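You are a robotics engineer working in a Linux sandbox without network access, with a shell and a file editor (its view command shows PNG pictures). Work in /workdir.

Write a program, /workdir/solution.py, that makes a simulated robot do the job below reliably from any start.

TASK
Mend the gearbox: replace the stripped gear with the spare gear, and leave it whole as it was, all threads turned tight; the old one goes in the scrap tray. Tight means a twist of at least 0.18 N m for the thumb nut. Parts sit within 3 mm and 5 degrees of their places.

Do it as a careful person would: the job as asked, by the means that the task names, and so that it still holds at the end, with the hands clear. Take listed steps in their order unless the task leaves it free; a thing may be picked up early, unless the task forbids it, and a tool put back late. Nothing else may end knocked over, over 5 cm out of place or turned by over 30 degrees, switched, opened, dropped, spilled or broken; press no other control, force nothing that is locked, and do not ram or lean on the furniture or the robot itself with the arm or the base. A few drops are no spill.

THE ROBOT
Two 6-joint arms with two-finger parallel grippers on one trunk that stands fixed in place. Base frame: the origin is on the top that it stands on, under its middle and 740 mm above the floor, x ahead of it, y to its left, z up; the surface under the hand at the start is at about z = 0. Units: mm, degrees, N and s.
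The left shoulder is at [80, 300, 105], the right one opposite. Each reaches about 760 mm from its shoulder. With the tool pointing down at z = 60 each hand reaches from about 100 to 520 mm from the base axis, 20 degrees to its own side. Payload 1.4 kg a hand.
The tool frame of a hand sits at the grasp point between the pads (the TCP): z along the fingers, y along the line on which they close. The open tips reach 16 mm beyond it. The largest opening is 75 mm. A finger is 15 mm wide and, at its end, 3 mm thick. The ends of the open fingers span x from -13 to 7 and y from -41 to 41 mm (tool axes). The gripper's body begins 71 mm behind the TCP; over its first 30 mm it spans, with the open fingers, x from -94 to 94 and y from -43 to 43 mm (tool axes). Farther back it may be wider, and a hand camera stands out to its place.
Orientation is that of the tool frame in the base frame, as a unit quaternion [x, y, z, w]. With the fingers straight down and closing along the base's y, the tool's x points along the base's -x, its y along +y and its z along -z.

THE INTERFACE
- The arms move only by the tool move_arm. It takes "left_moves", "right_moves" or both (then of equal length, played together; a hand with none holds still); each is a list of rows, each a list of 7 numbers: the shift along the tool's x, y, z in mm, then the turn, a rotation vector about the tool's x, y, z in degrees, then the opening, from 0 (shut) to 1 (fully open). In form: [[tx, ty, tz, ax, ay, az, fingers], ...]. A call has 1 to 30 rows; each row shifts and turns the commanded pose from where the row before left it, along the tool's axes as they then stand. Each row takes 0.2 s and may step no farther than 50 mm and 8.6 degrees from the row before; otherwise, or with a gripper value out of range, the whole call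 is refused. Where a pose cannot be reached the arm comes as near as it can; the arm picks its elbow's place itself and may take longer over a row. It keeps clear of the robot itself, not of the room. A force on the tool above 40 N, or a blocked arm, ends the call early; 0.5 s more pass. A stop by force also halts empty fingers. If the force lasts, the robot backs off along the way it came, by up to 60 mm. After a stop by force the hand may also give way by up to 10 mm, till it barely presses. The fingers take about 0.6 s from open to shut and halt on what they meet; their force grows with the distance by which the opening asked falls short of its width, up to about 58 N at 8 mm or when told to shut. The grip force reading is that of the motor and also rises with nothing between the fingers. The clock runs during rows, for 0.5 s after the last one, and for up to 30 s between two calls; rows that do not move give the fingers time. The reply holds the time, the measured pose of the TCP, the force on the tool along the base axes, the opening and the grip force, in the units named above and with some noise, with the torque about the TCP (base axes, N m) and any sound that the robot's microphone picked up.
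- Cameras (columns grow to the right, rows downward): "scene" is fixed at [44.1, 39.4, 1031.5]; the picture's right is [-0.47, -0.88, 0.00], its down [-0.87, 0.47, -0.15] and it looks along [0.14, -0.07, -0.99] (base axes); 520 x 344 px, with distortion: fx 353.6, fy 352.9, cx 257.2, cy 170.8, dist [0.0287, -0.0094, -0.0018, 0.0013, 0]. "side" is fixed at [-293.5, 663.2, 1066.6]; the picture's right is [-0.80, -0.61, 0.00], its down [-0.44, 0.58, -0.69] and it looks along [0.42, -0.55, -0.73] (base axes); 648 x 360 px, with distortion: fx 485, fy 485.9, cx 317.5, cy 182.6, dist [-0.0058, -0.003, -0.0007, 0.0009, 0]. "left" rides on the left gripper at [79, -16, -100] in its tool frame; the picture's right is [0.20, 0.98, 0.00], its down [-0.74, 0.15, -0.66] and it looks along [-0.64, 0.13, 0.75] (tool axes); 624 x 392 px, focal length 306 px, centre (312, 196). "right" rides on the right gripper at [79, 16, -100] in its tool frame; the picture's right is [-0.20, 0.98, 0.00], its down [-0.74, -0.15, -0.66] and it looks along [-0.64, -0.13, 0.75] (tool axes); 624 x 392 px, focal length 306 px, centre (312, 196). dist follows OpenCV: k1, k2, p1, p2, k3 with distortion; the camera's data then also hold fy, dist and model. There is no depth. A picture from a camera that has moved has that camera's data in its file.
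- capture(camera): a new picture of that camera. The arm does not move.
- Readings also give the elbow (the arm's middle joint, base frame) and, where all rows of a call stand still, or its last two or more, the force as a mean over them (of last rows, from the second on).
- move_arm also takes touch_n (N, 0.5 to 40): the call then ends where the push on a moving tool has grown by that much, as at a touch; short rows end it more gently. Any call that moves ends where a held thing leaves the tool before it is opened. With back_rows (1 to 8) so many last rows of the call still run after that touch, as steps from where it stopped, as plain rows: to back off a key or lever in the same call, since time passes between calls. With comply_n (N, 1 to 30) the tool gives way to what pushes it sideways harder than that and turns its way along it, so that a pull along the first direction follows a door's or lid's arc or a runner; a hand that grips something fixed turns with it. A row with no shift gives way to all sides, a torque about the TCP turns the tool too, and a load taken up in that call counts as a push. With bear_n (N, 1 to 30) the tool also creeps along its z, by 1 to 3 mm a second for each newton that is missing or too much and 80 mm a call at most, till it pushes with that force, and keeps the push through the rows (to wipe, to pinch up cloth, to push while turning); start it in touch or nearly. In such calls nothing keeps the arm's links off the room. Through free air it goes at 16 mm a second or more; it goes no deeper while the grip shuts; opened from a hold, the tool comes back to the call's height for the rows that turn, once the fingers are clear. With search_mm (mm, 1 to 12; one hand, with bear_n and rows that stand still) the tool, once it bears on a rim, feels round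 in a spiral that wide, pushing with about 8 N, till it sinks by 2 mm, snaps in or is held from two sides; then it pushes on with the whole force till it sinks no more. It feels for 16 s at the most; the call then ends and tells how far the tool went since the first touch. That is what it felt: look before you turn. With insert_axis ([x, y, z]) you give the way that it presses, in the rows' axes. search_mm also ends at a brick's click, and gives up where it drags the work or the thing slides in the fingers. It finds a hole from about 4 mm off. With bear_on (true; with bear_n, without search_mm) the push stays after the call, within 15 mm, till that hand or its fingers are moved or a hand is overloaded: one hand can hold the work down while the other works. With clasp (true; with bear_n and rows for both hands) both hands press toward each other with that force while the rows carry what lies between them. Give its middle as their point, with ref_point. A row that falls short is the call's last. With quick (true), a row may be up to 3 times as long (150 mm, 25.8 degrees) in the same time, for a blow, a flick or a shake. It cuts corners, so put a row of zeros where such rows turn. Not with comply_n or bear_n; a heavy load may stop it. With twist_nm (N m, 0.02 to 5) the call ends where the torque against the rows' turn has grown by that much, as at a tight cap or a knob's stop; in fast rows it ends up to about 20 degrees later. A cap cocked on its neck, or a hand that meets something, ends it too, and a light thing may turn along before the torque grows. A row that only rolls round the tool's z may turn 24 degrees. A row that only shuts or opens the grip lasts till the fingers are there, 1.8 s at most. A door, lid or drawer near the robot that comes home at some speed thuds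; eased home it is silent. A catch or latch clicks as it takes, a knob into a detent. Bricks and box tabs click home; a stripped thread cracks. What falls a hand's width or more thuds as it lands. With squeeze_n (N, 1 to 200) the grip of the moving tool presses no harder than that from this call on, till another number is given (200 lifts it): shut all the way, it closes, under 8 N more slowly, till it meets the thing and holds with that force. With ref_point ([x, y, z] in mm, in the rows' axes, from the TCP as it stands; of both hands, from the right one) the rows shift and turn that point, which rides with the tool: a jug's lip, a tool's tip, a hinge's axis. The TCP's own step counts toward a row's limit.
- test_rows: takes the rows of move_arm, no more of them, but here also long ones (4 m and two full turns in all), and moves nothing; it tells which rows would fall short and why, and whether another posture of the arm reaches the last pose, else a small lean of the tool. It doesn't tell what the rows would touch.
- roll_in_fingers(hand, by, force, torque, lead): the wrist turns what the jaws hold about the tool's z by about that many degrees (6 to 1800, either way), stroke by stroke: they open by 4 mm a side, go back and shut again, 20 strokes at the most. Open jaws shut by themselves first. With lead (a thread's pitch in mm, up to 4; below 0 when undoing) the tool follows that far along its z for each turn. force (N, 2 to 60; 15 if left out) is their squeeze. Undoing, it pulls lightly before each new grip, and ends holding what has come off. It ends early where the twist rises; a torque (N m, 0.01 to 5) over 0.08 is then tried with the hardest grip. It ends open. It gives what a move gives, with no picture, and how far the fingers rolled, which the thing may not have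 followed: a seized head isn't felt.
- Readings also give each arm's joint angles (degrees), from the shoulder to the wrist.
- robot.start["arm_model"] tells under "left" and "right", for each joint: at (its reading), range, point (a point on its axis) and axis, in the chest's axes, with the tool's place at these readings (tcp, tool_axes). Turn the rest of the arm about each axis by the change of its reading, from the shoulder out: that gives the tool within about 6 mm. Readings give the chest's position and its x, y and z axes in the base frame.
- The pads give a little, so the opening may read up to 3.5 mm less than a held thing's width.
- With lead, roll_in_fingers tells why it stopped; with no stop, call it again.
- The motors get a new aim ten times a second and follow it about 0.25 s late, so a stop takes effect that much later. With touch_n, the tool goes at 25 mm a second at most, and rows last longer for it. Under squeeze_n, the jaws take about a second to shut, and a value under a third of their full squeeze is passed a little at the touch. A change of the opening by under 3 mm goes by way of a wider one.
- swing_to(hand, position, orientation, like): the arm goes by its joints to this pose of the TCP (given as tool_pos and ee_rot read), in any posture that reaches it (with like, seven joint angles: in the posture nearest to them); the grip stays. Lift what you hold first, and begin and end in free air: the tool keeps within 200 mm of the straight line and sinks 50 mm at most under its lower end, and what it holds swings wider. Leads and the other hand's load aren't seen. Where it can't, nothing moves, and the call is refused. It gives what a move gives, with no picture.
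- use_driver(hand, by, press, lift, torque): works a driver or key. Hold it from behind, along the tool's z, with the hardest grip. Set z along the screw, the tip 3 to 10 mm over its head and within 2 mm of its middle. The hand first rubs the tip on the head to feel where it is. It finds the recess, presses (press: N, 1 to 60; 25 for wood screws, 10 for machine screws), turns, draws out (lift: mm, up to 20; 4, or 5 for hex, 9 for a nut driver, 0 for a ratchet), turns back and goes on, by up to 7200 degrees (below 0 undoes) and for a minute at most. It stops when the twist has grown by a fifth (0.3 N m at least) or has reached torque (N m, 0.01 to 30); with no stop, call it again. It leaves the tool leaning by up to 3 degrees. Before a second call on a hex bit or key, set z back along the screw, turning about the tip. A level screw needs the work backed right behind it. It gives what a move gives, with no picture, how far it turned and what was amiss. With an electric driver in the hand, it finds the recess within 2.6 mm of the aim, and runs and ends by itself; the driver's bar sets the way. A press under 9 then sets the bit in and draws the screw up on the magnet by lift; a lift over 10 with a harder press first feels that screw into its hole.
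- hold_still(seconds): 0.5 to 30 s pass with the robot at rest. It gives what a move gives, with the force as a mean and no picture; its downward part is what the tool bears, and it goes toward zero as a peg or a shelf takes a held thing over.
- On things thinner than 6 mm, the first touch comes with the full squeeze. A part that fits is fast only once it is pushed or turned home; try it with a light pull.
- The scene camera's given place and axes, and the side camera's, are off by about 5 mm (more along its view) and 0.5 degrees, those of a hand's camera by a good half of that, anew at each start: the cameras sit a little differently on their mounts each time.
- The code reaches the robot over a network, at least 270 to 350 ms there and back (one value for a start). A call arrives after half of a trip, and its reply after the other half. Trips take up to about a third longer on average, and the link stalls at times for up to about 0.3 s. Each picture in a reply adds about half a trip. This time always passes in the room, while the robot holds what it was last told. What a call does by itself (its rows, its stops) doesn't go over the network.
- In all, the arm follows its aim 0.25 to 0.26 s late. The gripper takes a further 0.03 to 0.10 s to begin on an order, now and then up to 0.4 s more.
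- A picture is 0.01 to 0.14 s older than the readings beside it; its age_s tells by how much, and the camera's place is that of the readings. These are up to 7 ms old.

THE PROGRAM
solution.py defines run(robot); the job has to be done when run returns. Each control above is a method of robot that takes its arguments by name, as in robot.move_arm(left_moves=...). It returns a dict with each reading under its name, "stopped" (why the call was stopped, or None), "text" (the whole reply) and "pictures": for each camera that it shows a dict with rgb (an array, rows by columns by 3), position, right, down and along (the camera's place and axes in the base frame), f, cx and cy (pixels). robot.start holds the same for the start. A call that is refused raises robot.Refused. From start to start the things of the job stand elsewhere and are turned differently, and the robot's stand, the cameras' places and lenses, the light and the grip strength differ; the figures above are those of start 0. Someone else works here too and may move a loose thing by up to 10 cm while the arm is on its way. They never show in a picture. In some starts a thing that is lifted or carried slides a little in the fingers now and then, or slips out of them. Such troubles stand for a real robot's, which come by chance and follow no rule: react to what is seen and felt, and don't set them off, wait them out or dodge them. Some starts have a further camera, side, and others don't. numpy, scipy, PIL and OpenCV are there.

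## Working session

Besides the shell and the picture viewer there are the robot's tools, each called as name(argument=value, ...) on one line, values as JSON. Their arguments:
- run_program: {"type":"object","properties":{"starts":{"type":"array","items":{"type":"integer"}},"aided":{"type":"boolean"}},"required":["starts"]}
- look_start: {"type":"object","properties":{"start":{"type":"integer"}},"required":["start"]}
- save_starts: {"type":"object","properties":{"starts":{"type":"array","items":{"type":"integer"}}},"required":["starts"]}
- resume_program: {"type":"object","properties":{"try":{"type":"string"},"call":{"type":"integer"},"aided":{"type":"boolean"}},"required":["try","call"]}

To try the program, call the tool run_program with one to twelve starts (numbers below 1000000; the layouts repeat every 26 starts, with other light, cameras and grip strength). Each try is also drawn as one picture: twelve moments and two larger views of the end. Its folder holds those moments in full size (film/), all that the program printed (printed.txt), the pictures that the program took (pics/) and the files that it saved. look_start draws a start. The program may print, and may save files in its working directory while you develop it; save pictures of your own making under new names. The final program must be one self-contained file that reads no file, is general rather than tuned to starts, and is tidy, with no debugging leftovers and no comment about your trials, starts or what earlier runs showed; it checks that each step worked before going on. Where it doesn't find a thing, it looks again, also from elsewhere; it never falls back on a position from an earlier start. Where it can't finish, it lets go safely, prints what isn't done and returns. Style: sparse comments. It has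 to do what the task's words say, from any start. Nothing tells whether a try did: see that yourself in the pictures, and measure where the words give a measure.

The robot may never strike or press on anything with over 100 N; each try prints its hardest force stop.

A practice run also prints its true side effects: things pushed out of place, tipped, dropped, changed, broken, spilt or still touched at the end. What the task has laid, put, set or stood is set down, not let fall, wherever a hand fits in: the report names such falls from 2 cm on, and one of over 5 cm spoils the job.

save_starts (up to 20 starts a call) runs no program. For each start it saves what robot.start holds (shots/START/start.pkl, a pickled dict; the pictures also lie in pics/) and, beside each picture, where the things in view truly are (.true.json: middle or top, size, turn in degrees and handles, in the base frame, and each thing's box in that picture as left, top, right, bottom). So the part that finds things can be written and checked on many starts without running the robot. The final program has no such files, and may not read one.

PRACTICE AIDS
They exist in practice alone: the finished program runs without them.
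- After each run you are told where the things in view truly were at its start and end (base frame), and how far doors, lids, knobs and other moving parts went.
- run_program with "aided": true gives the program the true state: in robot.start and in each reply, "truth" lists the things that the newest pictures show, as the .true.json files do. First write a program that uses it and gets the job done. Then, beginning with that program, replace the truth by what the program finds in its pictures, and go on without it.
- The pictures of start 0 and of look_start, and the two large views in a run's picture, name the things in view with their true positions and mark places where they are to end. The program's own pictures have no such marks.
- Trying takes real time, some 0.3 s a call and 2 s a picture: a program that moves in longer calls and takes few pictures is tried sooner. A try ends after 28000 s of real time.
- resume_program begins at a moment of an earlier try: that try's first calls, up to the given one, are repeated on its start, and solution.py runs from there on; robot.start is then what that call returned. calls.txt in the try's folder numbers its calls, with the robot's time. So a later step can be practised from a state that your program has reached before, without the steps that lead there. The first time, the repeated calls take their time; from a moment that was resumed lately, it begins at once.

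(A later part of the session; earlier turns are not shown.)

```bash
cd /workdir; cat src/d_job.py
```

```text
# ---------------------------------------------------------------- the job

SQUEEZE = 45
STROKE, PITCH = 110, 1
HAND_FOOTPRINT = np.vstack([np.mgrid[-94:95:8, -48:49:8, 0:1].reshape(3, -1).T,
                            *[np.mgrid[-70:9:8, -48:49:8, 0:1].reshape(3, -1).T] * 2])


class Thing:
    """From above it is a patch of some colour and size at a height. The fingers take it by a width at a height."""

    def __init__(self, name, model, patch, place=None, width=None, grip=None):
        self.name, self.model, self.patch, self.width, self.grip = name, model, patch, width, grip
        self.x, self.z = place or (0, 0)
        self.solids, self.pose, self.fitted = model(), None, False


class Job:
    def __init__(self, robot):
        self.robot = robot
        self.hands = [Hand(robot, side) for side in ('left', 'right')]
        self.cameras = [name for name in ('scene', 'side') if name in robot.start['pictures']]
        self.nuts = [Thing('thumb nut', nut_model, ('brass', 10, 28, 26), (x, NUT_SEAT), 25, 19.5) for x in STUDS]
        self.plate = Thing('bearing plate', plate_model, ('blue_and_brass', 3, 168, 31), (GEAR_SHAFT, PLATE_SEAT), 17.5, 20.5)
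        self.old = Thing('stripped gear', gear_model, ('brown', 15, 49, 46), (GEAR_SHAFT, DECK), 17, 33.5)
        self.spare = Thing('spare gear', gear_model, ('white', 15, 49, 46), (GEAR_SHAFT, DECK), 17, 33.5)
        self.tray = Thing('scrap tray', tray_model, ('red', 20, 122, 102))
        self.things = [*self.nuts, self.plate, self.old, self.spare, self.tray]
        for part in (*self.nuts, self.plate, self.old):
            part.fitted = True
        self.hand = self.box = None
        self.bare = np.zeros(GRID.shape[:2], np.uint8)

    # ------------------------------------------------------------ seeing

    def home(self, part):
        return self.box @ pose([part.x, 0, part.z])

    def gearbox(self):
        return frame_model() + [s for part in self.things if part.fitted for s in part.model(part.x, part.z)]

    def loose(self, but=None):
        if self.hand and self.hand.held and not self.hand.held.fitted:
            self.hand.held.pose = self.hand.tool @ self.hand.hold
        return [thing for thing in self.things if not thing.fitted and thing.pose is not None and thing is not but]

    def scene(self, view, but=None):
        things = [(t.solids, t.pose) for t in self.loose(but) if not (t is self.tray and but is self.old)]
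        return [(solids, inv(view.place) @ T) for solids, T in things + [(self.gearbox(), self.box)] * bool(but)]

    def overviews(self, pictures=None):
        """The fixed cameras' views; what they show of the bare table is kept."""
        views = []
        for name in self.cameras:
            view = View((pictures or self.robot.capture(camera=name)['pictures'])[name])
            view.table = view.table_tint()
            if name == 'scene':
                self.bare |= cv2.morphologyEx(view.plan('bare', 0), cv2.MORPH_OPEN, np.ones((3, 3), np.uint8))
            views.append(view)
        return views

    def room(self):
        """For each cell of the GRID, how far away the nearest thing is that is not known to be low."""
        bare = cv2.morphologyEx(self.bare, cv2.MORPH_CLOSE, np.ones((5, 5), np.uint8))
        return cv2.distanceTransform(np.pad(bare, 1), cv2.DIST_L2, 5)[1:-1, 1:-1] * GRID_STEP

    def spot_gearbox(self, view, close=False):
        tries = [np.array([x, 0., 0, 0, 0, turn]) for x in (0, -25, 25) for turn in (0, -7, 7)][:9 if close else 1]
        sigma, reach = ([25, 25, 5, 2, 2, 8], 44) if close else ([15, 15, .1, .01, .01, 5], 8)
        for patch in view.patches('blue_and_brass', 55, 186, 80, .6 if close else .25):
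            fits = [(view.fit(self.gearbox(), lambda x: inv(view.place) @ T @ delta(x), sigma, reach, tries=tries), T)
                    for T in (patch, patch @ spin(180))]
            match, T = max(fits, key=lambda fit: fit[0].count)
            if match.share > .45 and match.count > 100:
                T = T @ delta(match.x)
                return pose([*T[:2, 3], 0]) @ spin(bearing(T[:2, 0]))
        return None

    def candidates(self, thing, *views):
        """Where patches in the views suggest that the thing lies, the likeliest places first."""
        found, known = [], [(t.solids, t.pose) for t in self.loose(thing) if t.patch == thing.patch]
        for view in views:
            scene = [(solids, inv(view.place) @ T) for solids, T in [(self.gearbox(), self.box), *known]]
            for T in view.patches(*thing.patch):
                pixel = view.pixels(inv(view.place), raised(T, thing.patch[1])[None, :3, 3])
                new = np.isinf(view.cast(scene, pixel)[0][0]) and all(norm(gap(T, E)[:2]) > 25 for E in found)
                if new and norm(T[:2, 3] - self.hand.base) < (720 if thing is self.tray else 560):
                    found.append(T)
        found.sort(key=lambda T: norm(T[:2, 3] - (self.box if thing.pose is None else thing.pose)[:2, 3]))
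        if thing is self.plate:
            return [T @ spin(turn) @ pose([thing.x, 0, 0]) for T in found for turn in (0, 180)]
        return found

    def survey(self):
        views = self.overviews(self.robot.start['pictures'])
        for hand in self.hands:
            hand.rest()
        views = self.overviews() + views
        self.box = next((T for T in map(self.spot_gearbox, views) if T is not None), None)
        for hand in self.hands:
            if self.box is None:
                hand.check_camera()
                for azimuth in (0, 25, 50):
                    if self.box is None:
                        hand.travel(hand.around(220, -azimuth * hand.outward))
                        self.box = self.spot_gearbox(hand.look(), close=True)
                hand.rest()
        if self.box is None:
            raise Trouble('the gearbox was not found')
        self.hand = min(self.hands, key=lambda hand: norm(hand.base - self.box[:2, 3]))
        self.hand.check_camera()
        self.calibrate()
        views = sorted(views + self.overviews(), key=lambda view: view.place[2, 2])
        for thing in (self.tray, self.spare):
            thing.pose = next(iter(self.candidates(thing, *views)), None)
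            if thing.pose is None or thing is self.spare:
                self.find(thing)
            self.bare |= norm(GRID - thing.pose[:2, 3], axis=2) < .75 * thing.patch[2] + 10

    def fit_gearbox(self, view, box, wide):
        T, mount = self.hand.tool, self.hand.mount

        def place(x):
            return inv(T @ delta(x) @ mount) @ box
        if wide:
            tries = [np.array([0., 0, z, 0, 0, turn]) for z in (0, -8, 8) for turn in (0, -4, 4)]
            return view.fit(self.gearbox(), place, [10, 10, 10, 4, 4, 4], 44, self.scene(view), tries)
        return view.fit(self.gearbox(), place, [3, 3, 3, .6, .6, .6], 10, self.scene(view))

    def sight(self):
        """Take a picture and learn from the gearbox in it where the hand truly is."""
        hand = self.hand
        view = hand.look()
        if hand.sightings:
            match = self.fit_gearbox(view, self.box, False) or self.fit_gearbox(view, self.box, True)
        else:
            both = [(self.fit_gearbox(view, box, True), box) for box in (self.box, self.box @ spin(180))]
            match, self.box = max(both, key=lambda fit: fit[0].count)
        if match:
            hand.learn(hand.tool @ delta(match.x), match.information)
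            view.place = hand.tool @ hand.mount
        return view, match

    def calibrate(self):
        hand, seen = self.hand, 0
        for x, heading in ((0, 0), (50, -80), (-50, 80), (0, 35), (0, -35), (30, 0)):
            hand.travel(hand.upright(apply(self.box, [x, 0, TRAVEL_HEIGHT]), heading))
            seen += bool(self.sight()[1])
            if seen == 3:
                return
        raise Trouble('the gearbox was not recognised from close by')

    def match(self, thing, T, view, sigma, reach):
        fit = view.fit_gear if thing.model is gear_model else lambda *given: view.fit(thing.solids, *given)
        round_ = thing not in (self.plate, self.tray)
        sigma = [*sigma[:5], .01 if round_ else sigma[5]]
        match = fit(lambda x: inv(view.place) @ T @ delta(x), sigma, reach, self.scene(view, thing))
        if thing is self.tray:
            match.enough = .5
        return match

    def measure(self, thing, view, sigma, reach, places=None):
        """Correct the thing's pose by the view, starting from the best of these places."""
        fits = [(self.match(thing, T, view, sigma, reach), T) for T in ([thing.pose] if places is None else places)]
        match, T = max(fits, key=lambda fit: bool(fit[0]) * fit[0].count, default=(Match(None), None))
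        if match:
            thing.pose = T @ delta(match.x)
        return match

    def recognise(self, thing, view, guess):
        return self.measure(thing, view, [8, 8, 4, .3, .3, 4], 20, [guess, *self.candidates(thing, view)[:4]])

    def guesses(self, thing):
        """Where to look for a thing, the likeliest places first."""
        hand = self.hand
        if thing.pose is not None:
            yield thing.pose
        for stand_aside in (hand.rest, lambda: hand.travel(hand.upright(raised(self.box, TRAVEL_HEIGHT)[:3, 3], 0))):
            stand_aside()
            yield from self.candidates(thing, *self.overviews())[:4]
        room = self.room()
        for azimuth in range(-60, 121, 30):
            for radius in (170, 300):
                point = hand.around(radius, -azimuth * hand.outward)[:2, 3]
                if room[cells(point)] > 25 and norm(point) > 160:
                    yield pose([*point, 0])

    def find(self, thing):
        """Bring the hand over a loose thing and measure its pose."""
        hand = self.hand
        for guess, turn in zip(self.guesses(thing), cycle((0, 0, 40, -40))):
            point = guess[:2, 3]
            radius, azimuth = norm(point - hand.base), hand.azimuth(point)
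            heading = self.roomiest(point)[0] if radius < 380 and thing is not self.tray else 0
            heading = np.clip(heading + turn, -100, 100) if radius < 380 else 0
            radius = np.clip(radius - 15, REST_RADIUS, 480)
            overhang = cv2.distanceTransform(1 - self.bare, cv2.DIST_L2, 5) * GRID_STEP
            while radius > 250 and overhang[cells(hand.around(radius, azimuth)[:3, 3])] > 45:
                radius -= 20
            with suppress(OutOfReach):
                hand.travel(hand.around(radius, azimuth, heading), opening=0 if hand.held else 1)
            if self.recognise(thing, hand.look(), guess):
                return
        raise Trouble(f'the {thing.name} was not found')

    def check_hold(self, view):
        """Measure how the part sits in the fingers."""
        hand, part = self.hand, self.hand.held
        part.pose = hand.tool @ hand.hold
        match = self.measure(part, view, [2, 2, 2, 1.5, 1.5, 3], 10) or self.measure(part, view, [5, 5, 5, 8, 8, 8], 26)
        if match:
            hand.hold = inv(hand.tool) @ part.pose
        return match

    def on_pin(self, part):
        """Look whether the part is on its pins; its pose is then measured."""
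        hand, last = self.hand, part.pose
        part.fitted, part.pose = False, self.home(part)
        for turn in (0, 30):
            hand.travel(hand.upright(apply(self.box, [.8 * part.x, 0, 135]), self.crosswise + turn), opening=1)
            view, seen = self.sight()
            places = [raised(self.home(part), height) for height in (0, 5)]
            if seen and self.measure(part, view, [.5, .5, 3, 1, 1, .5], 6, places):
                if norm(gap(self.home(part), part.pose)[:2]) < 2.5:
                    part.fitted = True
                    return True
        part.pose = last
        return False

    def seated(self, part):
        return part.pose[2, 3] < part.z + 1.5

    def leave_seated(self, part):
        self.let_go()
        self.hand.move(raised(self.hand.tool, 30), step=10)
        return self.on_pin(part) and self.seated(part)

    # ------------------------------------------------------------ taking and leaving

    def yaw(self, T):
        return bearing(T[:2, 0]) - self.hand.azimuth(T[:3, 3])

    @property
    def crosswise(self):
        """The heading at which the camera looks across the gearbox."""
        return wrap(self.yaw(self.box) + 90, 180)

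    def misgrip(self):
        """How far the hand would be turned from crosswise, and tilted, were the held part in its place."""
        T = self.over_place(STUD_TOP, self.crosswise)
        return wrap(self.hand.heading(T) - self.crosswise), slant(T @ DOWN)

    def roomiest(self, point):
        """Headings, by how well the hand, low over this point, keeps clear of what stands about."""
        hand, crowded = self.hand, np.clip(1 - self.room() / 25, 0, 1)

        def cost(heading):
            T = hand.upright(np.r_[point, 30], heading)
            wrist = hand.kin.chain(hand.stance(T)[1])[2][4]
            return crowded[cells(apply(T, HAND_FOOTPRINT))].mean() + max(0, 1 - norm(wrist[:2]) / 90) + abs(heading) / 2000
        return sorted(range(-105, 106, 15), key=cost)

    def free_spot(self, part, turn=0):
        """A place on the bare table near the gearbox; the plate is to lie across the arm, but for this turn."""
        room, points = self.room(), GRID[::4, ::4].reshape(-1, 2)
        radius = norm(points - self.hand.base, axis=1)
        points, radius = points[np.abs(radius - 270) < 80], radius[np.abs(radius - 270) < 80]
        outward = (points - self.hand.base) / radius[:, None]
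        slack = np.minimum(room[cells(points)] - 95, norm(points + 90 * outward, axis=1) - 110)
        for reach in (-90, -45, 0, 45, 90) if part is self.plate else (0,):
            ends = points + reach * outward @ rot([0, 0, 90 - turn])[:2, :2]
            slack = np.minimum(slack, room[cells(ends)] - 35)
            for thing in self.loose(part):
                for x in (-60, -20, 20, 60, 85) if thing is self.plate else (0,):
                    keep = 110 if thing is self.tray else 70 if thing.model is gear_model else 55
                    slack = np.minimum(slack, norm(ends - apply(thing.pose, [x, 0, 0])[:2], axis=1) - keep)
        best = (20 * np.minimum(slack, 0) + 4 * np.minimum(slack, 25) - norm(points - self.box[:2, 3], axis=1)).argmax()
        if slack[best] < -30:
            raise Trouble(f'there is no room on the table for the {part.name}')
        return points[best]

    def grasp_pose(self, part, T, heading, lean=0):
        hand = self.hand
        if part is hand.held:
            yaw = bearing((hand.upright(T[:3, 3], heading) @ hand.hold)[:2, 0])
            return pose(T[:3, 3]) @ spin(yaw) @ inv(hand.hold)
        return hand.upright(T[:3, 3] + [0, 0, part.grip - 9], heading) @ pose(R=rot([0, lean, 0])) @ pose([-1.5, 0, -9])

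    def height(self):
        return (self.hand.tool @ self.hand.hold)[2, 3]

    def close_on(self, part):
< truncated lines 295-302 >
..._go(self):
        hand = self.hand
        part, hand.held = hand.held, None
        part.pose = hand.tool @ hand.hold
        hand.grip(part.width + 15)

    def lower(self, T, limit):
        """Go down from T till the held part stands on something, but no more than limit."""
        hand, top = self.hand, T[2, 3]
        while hand.tool[2, 3] > top - limit:
            before = hand.tool[2, 3]
            hand.move(raised(T, before - top - 7), step=2.5)
            if hand.tool[2, 3] > before - 1.5:
                hand.move(raised(T, hand.tool[2, 3] - top - 2))
                return
        raise Trouble(f'there is nothing under the {hand.held.name} to set it on')

    def park(self):
        hand, part = self.hand, self.hand.held
        heading = np.clip(self.misgrip()[0], -90, 90)
        for _ in range(3):
            spot = self.free_spot(part, heading - self.misgrip()[0])
            T = self.grasp_pose(part, pose([*spot, 14]), heading)
            hand.travel(raised(T, 20))
            if self.check_hold(hand.look()):
                T = self.grasp_pose(part, pose([*spot, 14]), heading)
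            self.lower(T, 32)
            if self.height() < 10:
                self.let_go()
                hand.move(raised(hand.tool, 35))
                self.recognise(part, hand.look(), part.pose)
                return
            self.bare[norm(GRID - spot, axis=2) < 40] = 0
        raise Trouble(f'the {part.name} could not be set down')

    def approach(self, part):
        """The best heading and lean at which the arm gets to a loose part."""
        headings = self.roomiest(part.pose[:2, 3])
        if part is self.plate:
            usual = self.crosswise + self.yaw(part.pose) - self.yaw(self.box)
            headings += [heading for heading in wrap(usual + np.array([0, 180])) if abs(heading) < 105]
            headings.sort(key=lambda heading: abs(wrap(heading - usual, 180)) + abs(wrap(heading - usual)) / 6)
        for lean in (0, 15, -15, 30, -30):
            for heading in headings:
                if self.hand.reaches(self.grasp_pose(part, part.pose, heading, lean)):
                    return heading, lean
        raise Trouble(f'the {part.name} lies out of reach')

    def take_up(self, part):
        hand = self.hand
        self.find(part)
        way = self.approach(part)
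        hand.travel(raised(self.grasp_pose(part, part.pose, *way), 50), opening=(part.width + 15) / 75)
        for height, tolerance in ((20, 1), (0, .6), (0, .6)):
            if not self.measure(part, hand.look(), [4, 4, 3, .3, .3, 3], 14):
                raise Trouble(f'the {part.name} is no longer where it was seen')
            T = self.grasp_pose(part, part.pose, *way)
            hand.settle(raised(T, height), tolerance)
        self.close_on(part)
        hand.move(raised(T, 25), step=8)
        self.check_hold(hand.look())

    def fetch(self, part):
        """Take up a loose part; if the grip is of no use for fitting it, set it down elsewhere and take it anew."""
        for _ in range(3):
            self.take_up(part)
            turn, tilt = self.misgrip()
            if part is self.old or abs(turn) < 35 and tilt < 8:
                return
            self.park()
        raise Trouble(f'there is no good grip on the {part.name}')

    def take_out(self, part):
        hand = self.hand
        T = self.grasp_pose(part, part.pose, self.crosswise)
        hand.travel(raised(T, 22), opening=(part.width + 13) / 75)
        self.sight()
        hand.settle(raised(T, 12), 1)
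        hand.settle(T, .6)
        self.sight()
        hand.settle(T, .6)
        self.close_on(part)
        lift = STUD_TOP + 10 - part.pose[2, 3]
        hand.move(*[raised(T, height) for height in np.linspace(0, lift, int(lift / 4))[1:]], step=3)
        if self.height() < STUD_TOP + 1:
            hand.move(T, step=3)
            raise Trouble(f'the {part.name} sticks')
        part.fitted = False
        self.check_hold(self.sight()[0])

    def pick(self, part):
        if not part.fitted:
            self.fetch(part)
        elif part in self.nuts:
            self.unscrew(part)
        else:
            self.take_out(part)

    # ------------------------------------------------------------ the thumb nuts

    def stroke(self, nut, first, last, press=0, **options):
        """Swing the hand round the nut from one heading to another; a nut that is held follows its thread."""
        hand = self.hand
        lead = PITCH / 360 if hand.held else 0
        way = [self.grasp_pose(nut, raised(nut.pose, lead * (heading - first) - press), heading)
               for heading in np.linspace(first, last, int(abs(last - first) / 17) + 2)[1:]]
        stopped = hand.move(*way, turn=20, quick=True, **options)
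        reached = hand.heading(hand.tool) if stopped else last
        nut.pose = raised(nut.pose, max(lead * (reached - first), NUT_SEAT - nut.pose[2, 3]))
        return reached, stopped

    def grip_nut(self, nut, heading):
        hand = self.hand
        hand.travel(raised(self.grasp_pose(nut, nut.pose, heading), 20), opening=(nut.width + 16) / 75)
        self.sight()
        hand.settle(raised(self.grasp_pose(nut, nut.pose, heading), 12), 2.5)
        self.close_round(nut, heading)

    def close_round(self, nut, heading):
        if self.hand.settle(self.grasp_pose(nut, nut.pose, heading), 1.2) > 3.5:
            raise Trouble('the fingers do not get round the thumb nut')
        self.close_on(nut)

    def regrip(self, nut, first, last):
        hand = self.hand
        hand.held = None
        hand.move(self.grasp_pose(nut, nut.pose, first))
        hand.grip(nut.width + 16)
        self.stroke(nut, first, last, press=-1)
        self.close_round(nut, last)

    def pull_off(self, nut, heading):
        for pull, rise in ((11, 4.5), (18, 9)):
            self.hand.move(self.grasp_pose(nut, raised(nut.pose, pull), heading), step=6)
            if self.height() < nut.pose[2, 3] + rise:
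                return False
        nut.fitted = False
        return True

    def unscrew(self, nut):
        """At the end of its thread the nut stops turning and has to be pulled off."""
        self.grip_nut(nut, -STROKE)
        for _ in range(16):
            near_end = nut.pose[2, 3] > NUT_SEAT + 3
            heading, _ = self.stroke(nut, -STROKE, STROKE, **(dict(twist_nm=.2) if near_end else {}))
            if near_end and self.pull_off(nut, heading):
                return
            self.regrip(nut, heading, -STROKE)
        raise Trouble('a thumb nut does not come off')

    def tighten(self, nut, start):
        """Turn on in small steps with the full grip. The twist that is read includes the wrist's friction."""
        hand, twists = self.hand, np.zeros(0)
        hand.grip(0, squeeze_n=200)
        for heading in np.arange(start - 3, max(start - 52, -STROKE - 5), -3):
            hand.move(self.grasp_pose(nut, nut.pose, heading))
            twists = np.r_[twists, hand.reading('wrist_torque')[2]]
            if twists[-1] > .7 or (twists > .3).sum() > 6 and (twists > .45).sum() > 1:
                return True
        return False

    def screw(self, nut, heading):
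        hand = self.hand
        for _ in range(16):
            press = 2 if nut.pose[2, 3] > NUT_SEAT + 4 else 0
            heading, stopped = self.stroke(nut, heading, -STROKE, press, twist_nm=.25)
            if stopped and self.tighten(nut, heading):
                hand.move(self.grasp_pose(nut, nut.pose, hand.heading(hand.tool)))
                return
            self.regrip(nut, hand.heading(hand.tool), STROKE)
            heading = STROKE
        raise Trouble('a thumb nut does not get tight')

    # ------------------------------------------------------------ fitting

    def over_place(self, height, heading, offset=(0, 0)):
        part = self.hand.held
        goal = self.box @ pose([part.x + offset[0], offset[1], height])
        return goal @ inv(self.hand.hold) if part is self.plate else self.grasp_pose(part, goal, heading)

    def thread_on(self, top, depth, heading):
        """Bring the held part down till its pins, whose tops are at this height, are that deep in its holes."""
        hand, part = self.hand, self.hand.held
        holes = [[x - part.x, 0, 0] for x in STUDS] if part is self.plate else [[0, 0, 0]]
        hand.travel(self.over_place(STUD_TOP + 15, heading))
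        for offset in [(0, 0), (0, 0), *(1.3 * circle(5))]:
            for clear in (12, 8):
                self.check_hold(self.sight()[0])
                hand.settle(self.over_place(top + clear, heading, offset), .8, 4, points=apply(hand.hold, holes))
            if not self.check_hold(self.sight()[0]):
                raise Trouble(f'the {part.name} was not recognised in the fingers')
            for _ in range(14):
                height = self.height()
                if height < top - depth:
                    part.pose, part.fitted = raised(self.home(part), height - part.z), True
                    return
                off = hand.miss(self.over_place(height, heading, offset), apply(hand.hold, holes))
                step = .6 if height > top and height - top < 3 * off else 2.2
                hand.correct(self.over_place(height - min(step, 7 - hand.strain()), heading, offset), step=2)
            hand.move(self.over_place(top + 12, heading), step=4)
        raise Trouble(f'the {part.name} does not go onto its pins')

    def push(self, heading):
        """Lower the held part toward its seat till it gets there or meets something."""
        seat = self.hand.held.z
        while True:
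            before = self.height()
            self.hand.move(self.over_place(max(before - 8, seat - 5), heading), step=2.5)
            if self.height() < seat + 1 or self.height() > before - 1.5:
                return self.height() < seat + 1.5

    def mesh(self, heading):
        """Twist the gear to and fro under a light push till it has sunk into the teeth on both sides."""
        turn = first_mesh = 0
        for following in (5, 10, 15, 8, 0, -5, -10, -15, -22, -12, 0, 12, 22, 10, 0):
            if self.push(heading + turn):
                break
            if self.height() > DECK + 7.2:
                first_mesh = following
            turn = following
            self.hand.move(self.over_place(self.height() - 6, heading + turn), turn=1.5)
        self.hand.move(self.over_place(DECK - 3, heading + first_mesh), turn=2)

    # ------------------------------------------------------------ the steps

    def remove(self, part):
        if part.fitted:
            self.pick(part)
            self.park()

    def over_tray(self, height):
        """Bring the held part over the tray's middle and look whether the tray is there."""
        hand, middle = self.hand, self.tray.pose[:3, 3]
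        T = hand.stance(hand.upright(middle + [0, 0, hand.held.grip + height], 0))[0]
        T[:2, 3] += middle[:2] - apply(T @ hand.hold, [0, 0, 13])[:2]
        hand.move(T)
        return T, self.measure(self.tray, hand.look(), [6, 6, 4, .3, .3, 4], 20)

    def scrap(self, gear):
        hand = self.hand
        idle = self.hands[hand is self.hands[0]]
        idle.rest(beside=self.tray.pose[:2, 3])
        self.pick(gear)
        for _ in range(3):
            self.find(self.tray)
            if self.over_tray(70)[1]:
                break
        else:
            raise Trouble('the scrap tray is no longer where it was seen')
        T = self.over_tray(24)[0]
        self.lower(T, 40)
        if self.height() > self.tray.pose[2, 3] + 22:
            hand.move(raised(T, 40))
            raise Trouble('the stripped gear does not go down into the tray')
        self.let_go()
        hand.move(raised(hand.tool, 60))
        plan = hand.look().plan('brown', 18)
        inside = (np.abs(apply(inv(self.tray.pose), np.dstack([GRID, plan]))[..., :2]) < [60, 50]).all(2)
        if (plan & inside).sum() * GRID_STEP ** 2 < 500:
            raise Trouble('the stripped gear is not in the tray')
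        hand.draw_in()
        idle.rest()

    def install(self, part):
        hand, heading = self.hand, self.crosswise
        if part.fitted and self.seated(part):
            return
        self.pick(part)
        if part is self.plate:
            self.thread_on(STUD_TOP, 3, heading)
            self.push(heading)
        else:
            self.thread_on(SHAFT_TOP, 4, heading)
            self.mesh(heading)
        if not self.leave_seated(part):
            raise Trouble(f'the {part.name} is not down on its seat')

    def fasten(self, nut):
        if nut.fitted:
            heading = STROKE
            self.grip_nut(nut, heading)
        else:
            heading = self.crosswise
            self.fetch(nut)
            self.thread_on(STUD_TOP, 1.5, heading)
        self.screw(nut, heading)
        if not self.leave_seated(nut):
            if nut.fitted:
                self.unscrew(nut)
            raise Trouble('a thumb nut got tight above its seat')

    def recover(self, part):
        """Get the hand empty and clear, and find out whether the part is on the gearbox."""
        hand = self.hand
        if hand.held and hand.held.fitted:
            self.let_go()
        if hand.held:
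            self.park()
        else:
            hand.grip(part.width + 15)
            hand.move(raised(hand.tool, 25), step=10)
            self.on_pin(part)

    def attempt(self, step, part, tries=5):
        for count in range(tries):
            try:
                if count:
                    self.recover(part)
                return step(part)
            except Trouble as trouble:
                print(f'{trouble}; {"trying again" if count < tries - 1 else "giving up"}')
        raise Trouble(f'the {part.name} could not be handled')

    def mend(self):
        steps = [(self.remove, nut, 'take off a thumb nut') for nut in self.nuts]
        steps += [(self.remove, self.plate, 'lift off the bearing plate'), (self.scrap, self.old, 'scrap the stripped gear'),
                  (self.install, self.spare, 'fit the spare gear'), (self.install, self.plate, 'put the bearing plate back')]
        steps += [(self.fasten, nut, 'tighten a thumb nut') for nut in self.nuts[::-1]]
        try:
            self.survey()
            for part in self.things:
                if part.fitted:
                    part.pose = self.home(part)
            while steps:
                self.attempt(*steps[0][:2])
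                steps.pop(0)
        except Trouble as trouble:
            print(f'Stopped: {trouble}. Not done: {", ".join(step[2] for step in steps)}.')
        self.withdraw()

    def withdraw(self):
        hand = self.hand
        try:
            if hand and hand.held:
                self.recover(hand.held)
            if hand:
                hand.rest()
        except Trouble as trouble:
            print(f'The hand could not be withdrawn: {trouble}.')


def run(robot):
    Job(robot).mend()
```

```bash
cd /workdir; sed -n 290,305p src/d_job.py; cat src/c_hand.py
```

```text
    def height(self):
        return (self.hand.tool @ self.hand.hold)[2, 3]

    def close_on(self, part):
        hand = self.hand
        hand.grip(0, squeeze_n=SQUEEZE)
        if abs(hand.width - part.width + 1) > 3.5:
            hand.grip(part.width + 15)
            raise Trouble(f'no grip on the {part.name}')
        hand.held, hand.hold = part, inv(hand.tool) @ part.pose

    def let_go(self):
        hand = self.hand
        part, hand.held = hand.held, None
        part.pose = hand.tool @ hand.hold


# ---------------------------------------------------------------- one arm

TRAVEL_HEIGHT, REST_RADIUS, SWING_RADIUS = 145, 130, 370


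class Hand:
    """An arm that is steered in true coordinates; the error of its readings is learnt from pictures."""

    def __init__(self, robot, side):
        self.robot, self.side, self.reply = robot, side, robot.start
        self.kin = Kinematics(robot.start, side)
        self.base = self.kin.points[0, :2]
        self.command, self.opening, self.lag = self.read, 1., np.zeros(6)
        sign = 1 if side == 'right' else -1
        self.mount = given_pose(dict(position=[79, 16 * sign, -100], right=[-.2030 * sign, .9792, 0],
                                     down=[-.7386, -.1531 * sign, -.6565], along=[-.6428, -.1333 * sign, .7543]))
        self.errors, self.sightings, self.local = np.zeros(15), [], np.zeros(6)
        self.outward, self.table, self.held, self.hold = -sign, None, None, None

    def reading(self, name):
        return self.reply[f'{self.side}_{name}']

    @property
    def width(self):
        return self.reading('width')

    @property
    def read(self):
        return pose(self.reading('tool_pos'), Rotation.from_quat(self.reading('ee_rot')).as_matrix())

    def joints(self, T):
        rough = np.array(self.reading('joint angles'))[JOINTS]
        q = self.kin.inverse(T, rough)
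        return rough if q is None else q

    def model(self, q, errors):
        """The true tool pose, given offsets of the joints, of the arm's base and of the tool."""
        return pose(errors[6:9]) @ self.kin.forward(q + errors[:6]) @ delta(errors[9:])

    def leftover(self, T):
        """What the model missed at the last sighting; it holds only nearby."""
        if not self.sightings:
            return np.zeros(6)
        return self.local * np.exp(-(norm(T[:3, 3] - self.sightings[-1][1][:3, 3]) / 80) ** 2)

    @property
    def tool(self):
        T = self.model(self.joints(self.read), self.errors)
        return nudged(T, self.leftover(T))

    def learn(self, T, information):
        """Take in that the tool is truly at T."""
        q, spread = self.joints(self.read), inv(information) + np.diag([.5, .5, .5, .15, .15, .15]) ** 2
        rest = [s for s in self.sightings if np.abs(s[0] - q).max() > 3]
        self.sightings = rest[-24:] + [(q, T, np.linalg.cholesky(inv(spread)).T)]

        def residual(errors):
            misses = [(weight, inv(self.model(joints, errors)) @ true) for joints, true, weight in self.sightings]
            return np.concatenate([weight @ gap(pose(), miss) for weight, miss in misses])
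        self.errors, _ = refine(residual, self.errors, np.array([3] * 6 + [10] * 3 + [1, 1, 2, .3, .3, .3]), rounds=2)
        self.local = gap(self.model(q, self.errors), T)

    def azimuth(self, position):
        return bearing(position[:2] - self.base)

    def heading(self, T):
        """Yaw of the tool against the arm's plane; at 0 the camera is on the side of the arm's base."""
        return wrap(bearing(T[:2, 1]) - 90 - self.azimuth(T[:3, 3]))

    def solve(self, T):
        """The joint readings at which the tool is truly at T, or None."""
        T = pose(-self.errors[6:9]) @ nudged(T, -self.leftover(T)) @ inv(delta(self.errors[9:]))
        senses = self.kin.axes[:, 2]
        seed = np.array([senses[0] * self.azimuth(T[:3, 3]), 20, 90, 70, 90, senses[5] * self.heading(T)])
        q = self.kin.inverse(T, seed)
        return None if q is None else q - self.errors[:6]

    def upright(self, position, heading):
        return pose(position) @ spin(self.azimuth(position) + heading) @ DOWN

    def around(self, radius, azimuth, heading=0, height=TRAVEL_HEIGHT):
        return self.upright(np.r_[self.base + radius * circle(1, azimuth)[0], height], heading)

    def stance(self, T):
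        """T, leaning outward as far as the wrist's range requires, and the joint readings for it."""
        axis = circle(1, self.azimuth(T[:3, 3]) - 90)[0]
        for lean in (*range(8), *range(8, 64, 2)):
            leaned = nudged(T, np.r_[0, 0, 0, axis * lean, 0])
            q = self.solve(leaned)
            if self.kin.margin(q) > 1:
                return leaned, q
        raise OutOfReach(f'the {self.side} arm does not reach {np.round(T[:3, 3])}')

    def reaches(self, T):
        """Whether the arm gets down to T from above, with some room to spare, without meeting the robot itself."""
        around = [pose([*shift, -3]) @ T for shift in 4 * circle(4)]
        try:
            way = [self.command] + [self.kin.forward(self.stance(E)[1] + self.lag) for E in (raised(T, 100), *around)]
        except OutOfReach:
            return False
        rows = [[*np.round(gap(pose(), inv(A) @ B), 1).tolist(), 1] for A, B in zip(way, way[1:])]
        return 'fall short' not in self.robot.test_rows(**{f'{self.side}_moves': rows})['text']

    def play(self, aims, opening=None, **options):
        """One row for each set of joint angles. Returns why the arm stopped early, or None."""
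        self.opening = self.opening if opening is None else opening
        for first in range(0, len(aims), 30):
            rows, command = [], self.command
            for q in aims[first:first + 30]:
                row = np.round(gap(pose(), inv(command) @ self.kin.forward(q)), 1)
                command = command @ delta(row)
                rows.append([*row.tolist(), float(self.opening)])
            try:
                self.reply = self.robot.move_arm(**{f'{self.side}_moves': rows}, **options)
            except self.robot.Refused as refusal:
                raise Trouble(f'a move was refused: {refusal}')
            short = 'out of reach' in self.reply['text']
            self.command = self.read if short or self.reply['stopped'] else command
            if self.held and self.width < self.held.width - 6:
                part, self.held = self.held, None
                part.pose = pose([*self.tool[:2, 3], 0])
                raise Trouble(f'the {part.name} slipped out of the fingers')
            if short and norm(gap(self.read, command)[:3]) > 8:
                raise OutOfReach(f'the {self.side} arm does not get to {np.round(command[:3, 3])}')
            if self.reply['stopped']:
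                return self.reply['stopped']
        return None

    def through(self, waypoints, opening=None, step=30, turn=7, **options):
        """Go through these joint angles in rows of at most step mm and turn degrees."""
        aims = [self.joints(self.command)]
        for q in waypoints:
            start = aims[-1]
            way = gap(self.kin.forward(start), self.kin.forward(q))
            count = int(max(norm(way[:3]) / step, norm(way[3:]) / turn, np.abs(q - start).max() / turn)) + 1
            aims += [start + (q - start) * (i + 1) / count for i in range(count)]
        return self.play(aims[1:], opening, **options)

    def move(self, *poses, **options):
        return self.through([self.stance(T)[1] + self.lag for T in poses], **options)

    def grip(self, width, **options):
        self.play([self.joints(self.command)], min(1, width / 75), **options)

    def correct(self, T, gain=1., **options):
        """Shift the command by what the tool still lacks to T."""
        change = self.stance(T)[1] - self.joints(self.read)
        return self.through([self.joints(self.command) + gain * change], **options)

    def strain(self):
        """How far the command lies below the tool; the arm presses with about 1.3 N for each mm."""
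        return self.read[2, 3] - self.command[2, 3]

    def miss(self, T, points=((0, 0, 15), (10, 0, -15))):
        """How far these points of the tool are from their places at T; height counts half."""
        return norm((apply(self.tool, points) - apply(T, points)) * [1, 1, .5], axis=1).max()

    def settle(self, T, tolerance, tries=7, **where):
        """Work the tool against the joints' friction to T, in free air."""
        for attempt in range(tries):
            if self.miss(T, **where) < tolerance * (1 + attempt / 10):
                break
            if self.correct(T, .8 if attempt else 1, step=10):
                break
        lag = self.joints(self.command) - self.joints(self.read)
        self.lag += .25 * (np.clip(lag, self.lag - 1, self.lag + 1) - self.lag)
        return self.miss(T, **where)

    def travel(self, T, **options):
        """Go up, round the arm's base and down to T; wide swings keep close to the base."""
        stops = [np.array([norm(E[:2, 3] - self.base), self.azimuth(E[:3, 3]), self.heading(E)]) for E in (self.tool, T)]
        if abs(stops[1][1] - stops[0][1]) > 15:
            stops[1:1] = [np.r_[min(stop[0], SWING_RADIUS), stop[1:]] for stop in stops]
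        way = [self.around(*stops[0])]
        for a, b in zip(stops, stops[1:]):
            count = int(np.ceil(max(np.abs(b - a) / [40, 10, 40])))
            way += [self.around(*place) for place in np.linspace(a, b, count + 1)[1:]]
        stopped = self.move(*way, T, **options)
        if stopped:
            raise Trouble(f'the {self.side} arm was stopped on its way: {stopped}')

    def draw_in(self):
        self.travel(self.around(REST_RADIUS, self.azimuth(self.tool[:3, 3])))

    def rest(self, beside=None):
        """Fold the arm and swing it aside; to a point near its base it turns its flank."""
        swing = 70
        if beside is not None and norm(beside - self.base) < 300:
            swing = np.clip(self.outward * self.azimuth(beside) + 90, 0, swing)
        goal = self.around(REST_RADIUS, swing * self.outward)
        if self.miss(goal) > 10:
            self.draw_in()
            self.travel(goal)

    def look(self, fingers=False):
        view = View(self.robot.capture(camera=self.side)['pictures'][self.side], self.tool @ self.mount, self.table)
        if not fingers:
            view.hide_hand(self.mount, self.width)
        return view

    def check_camera(self):
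        """Learn how the camera sits on the gripper, and the table's tint in it."""
        for azimuth in (0, 25, -25):
            self.travel(self.around(REST_RADIUS, azimuth * self.outward), opening=1)
            view = self.look(fingers=True)
            match = view.fit_mount(self.mount, self.width)
            if match.share > .8:
                self.mount, self.table = self.mount @ delta(match.x), view.table_tint()
                return
        raise Trouble(f'the {self.side} camera does not show the fingers')
```

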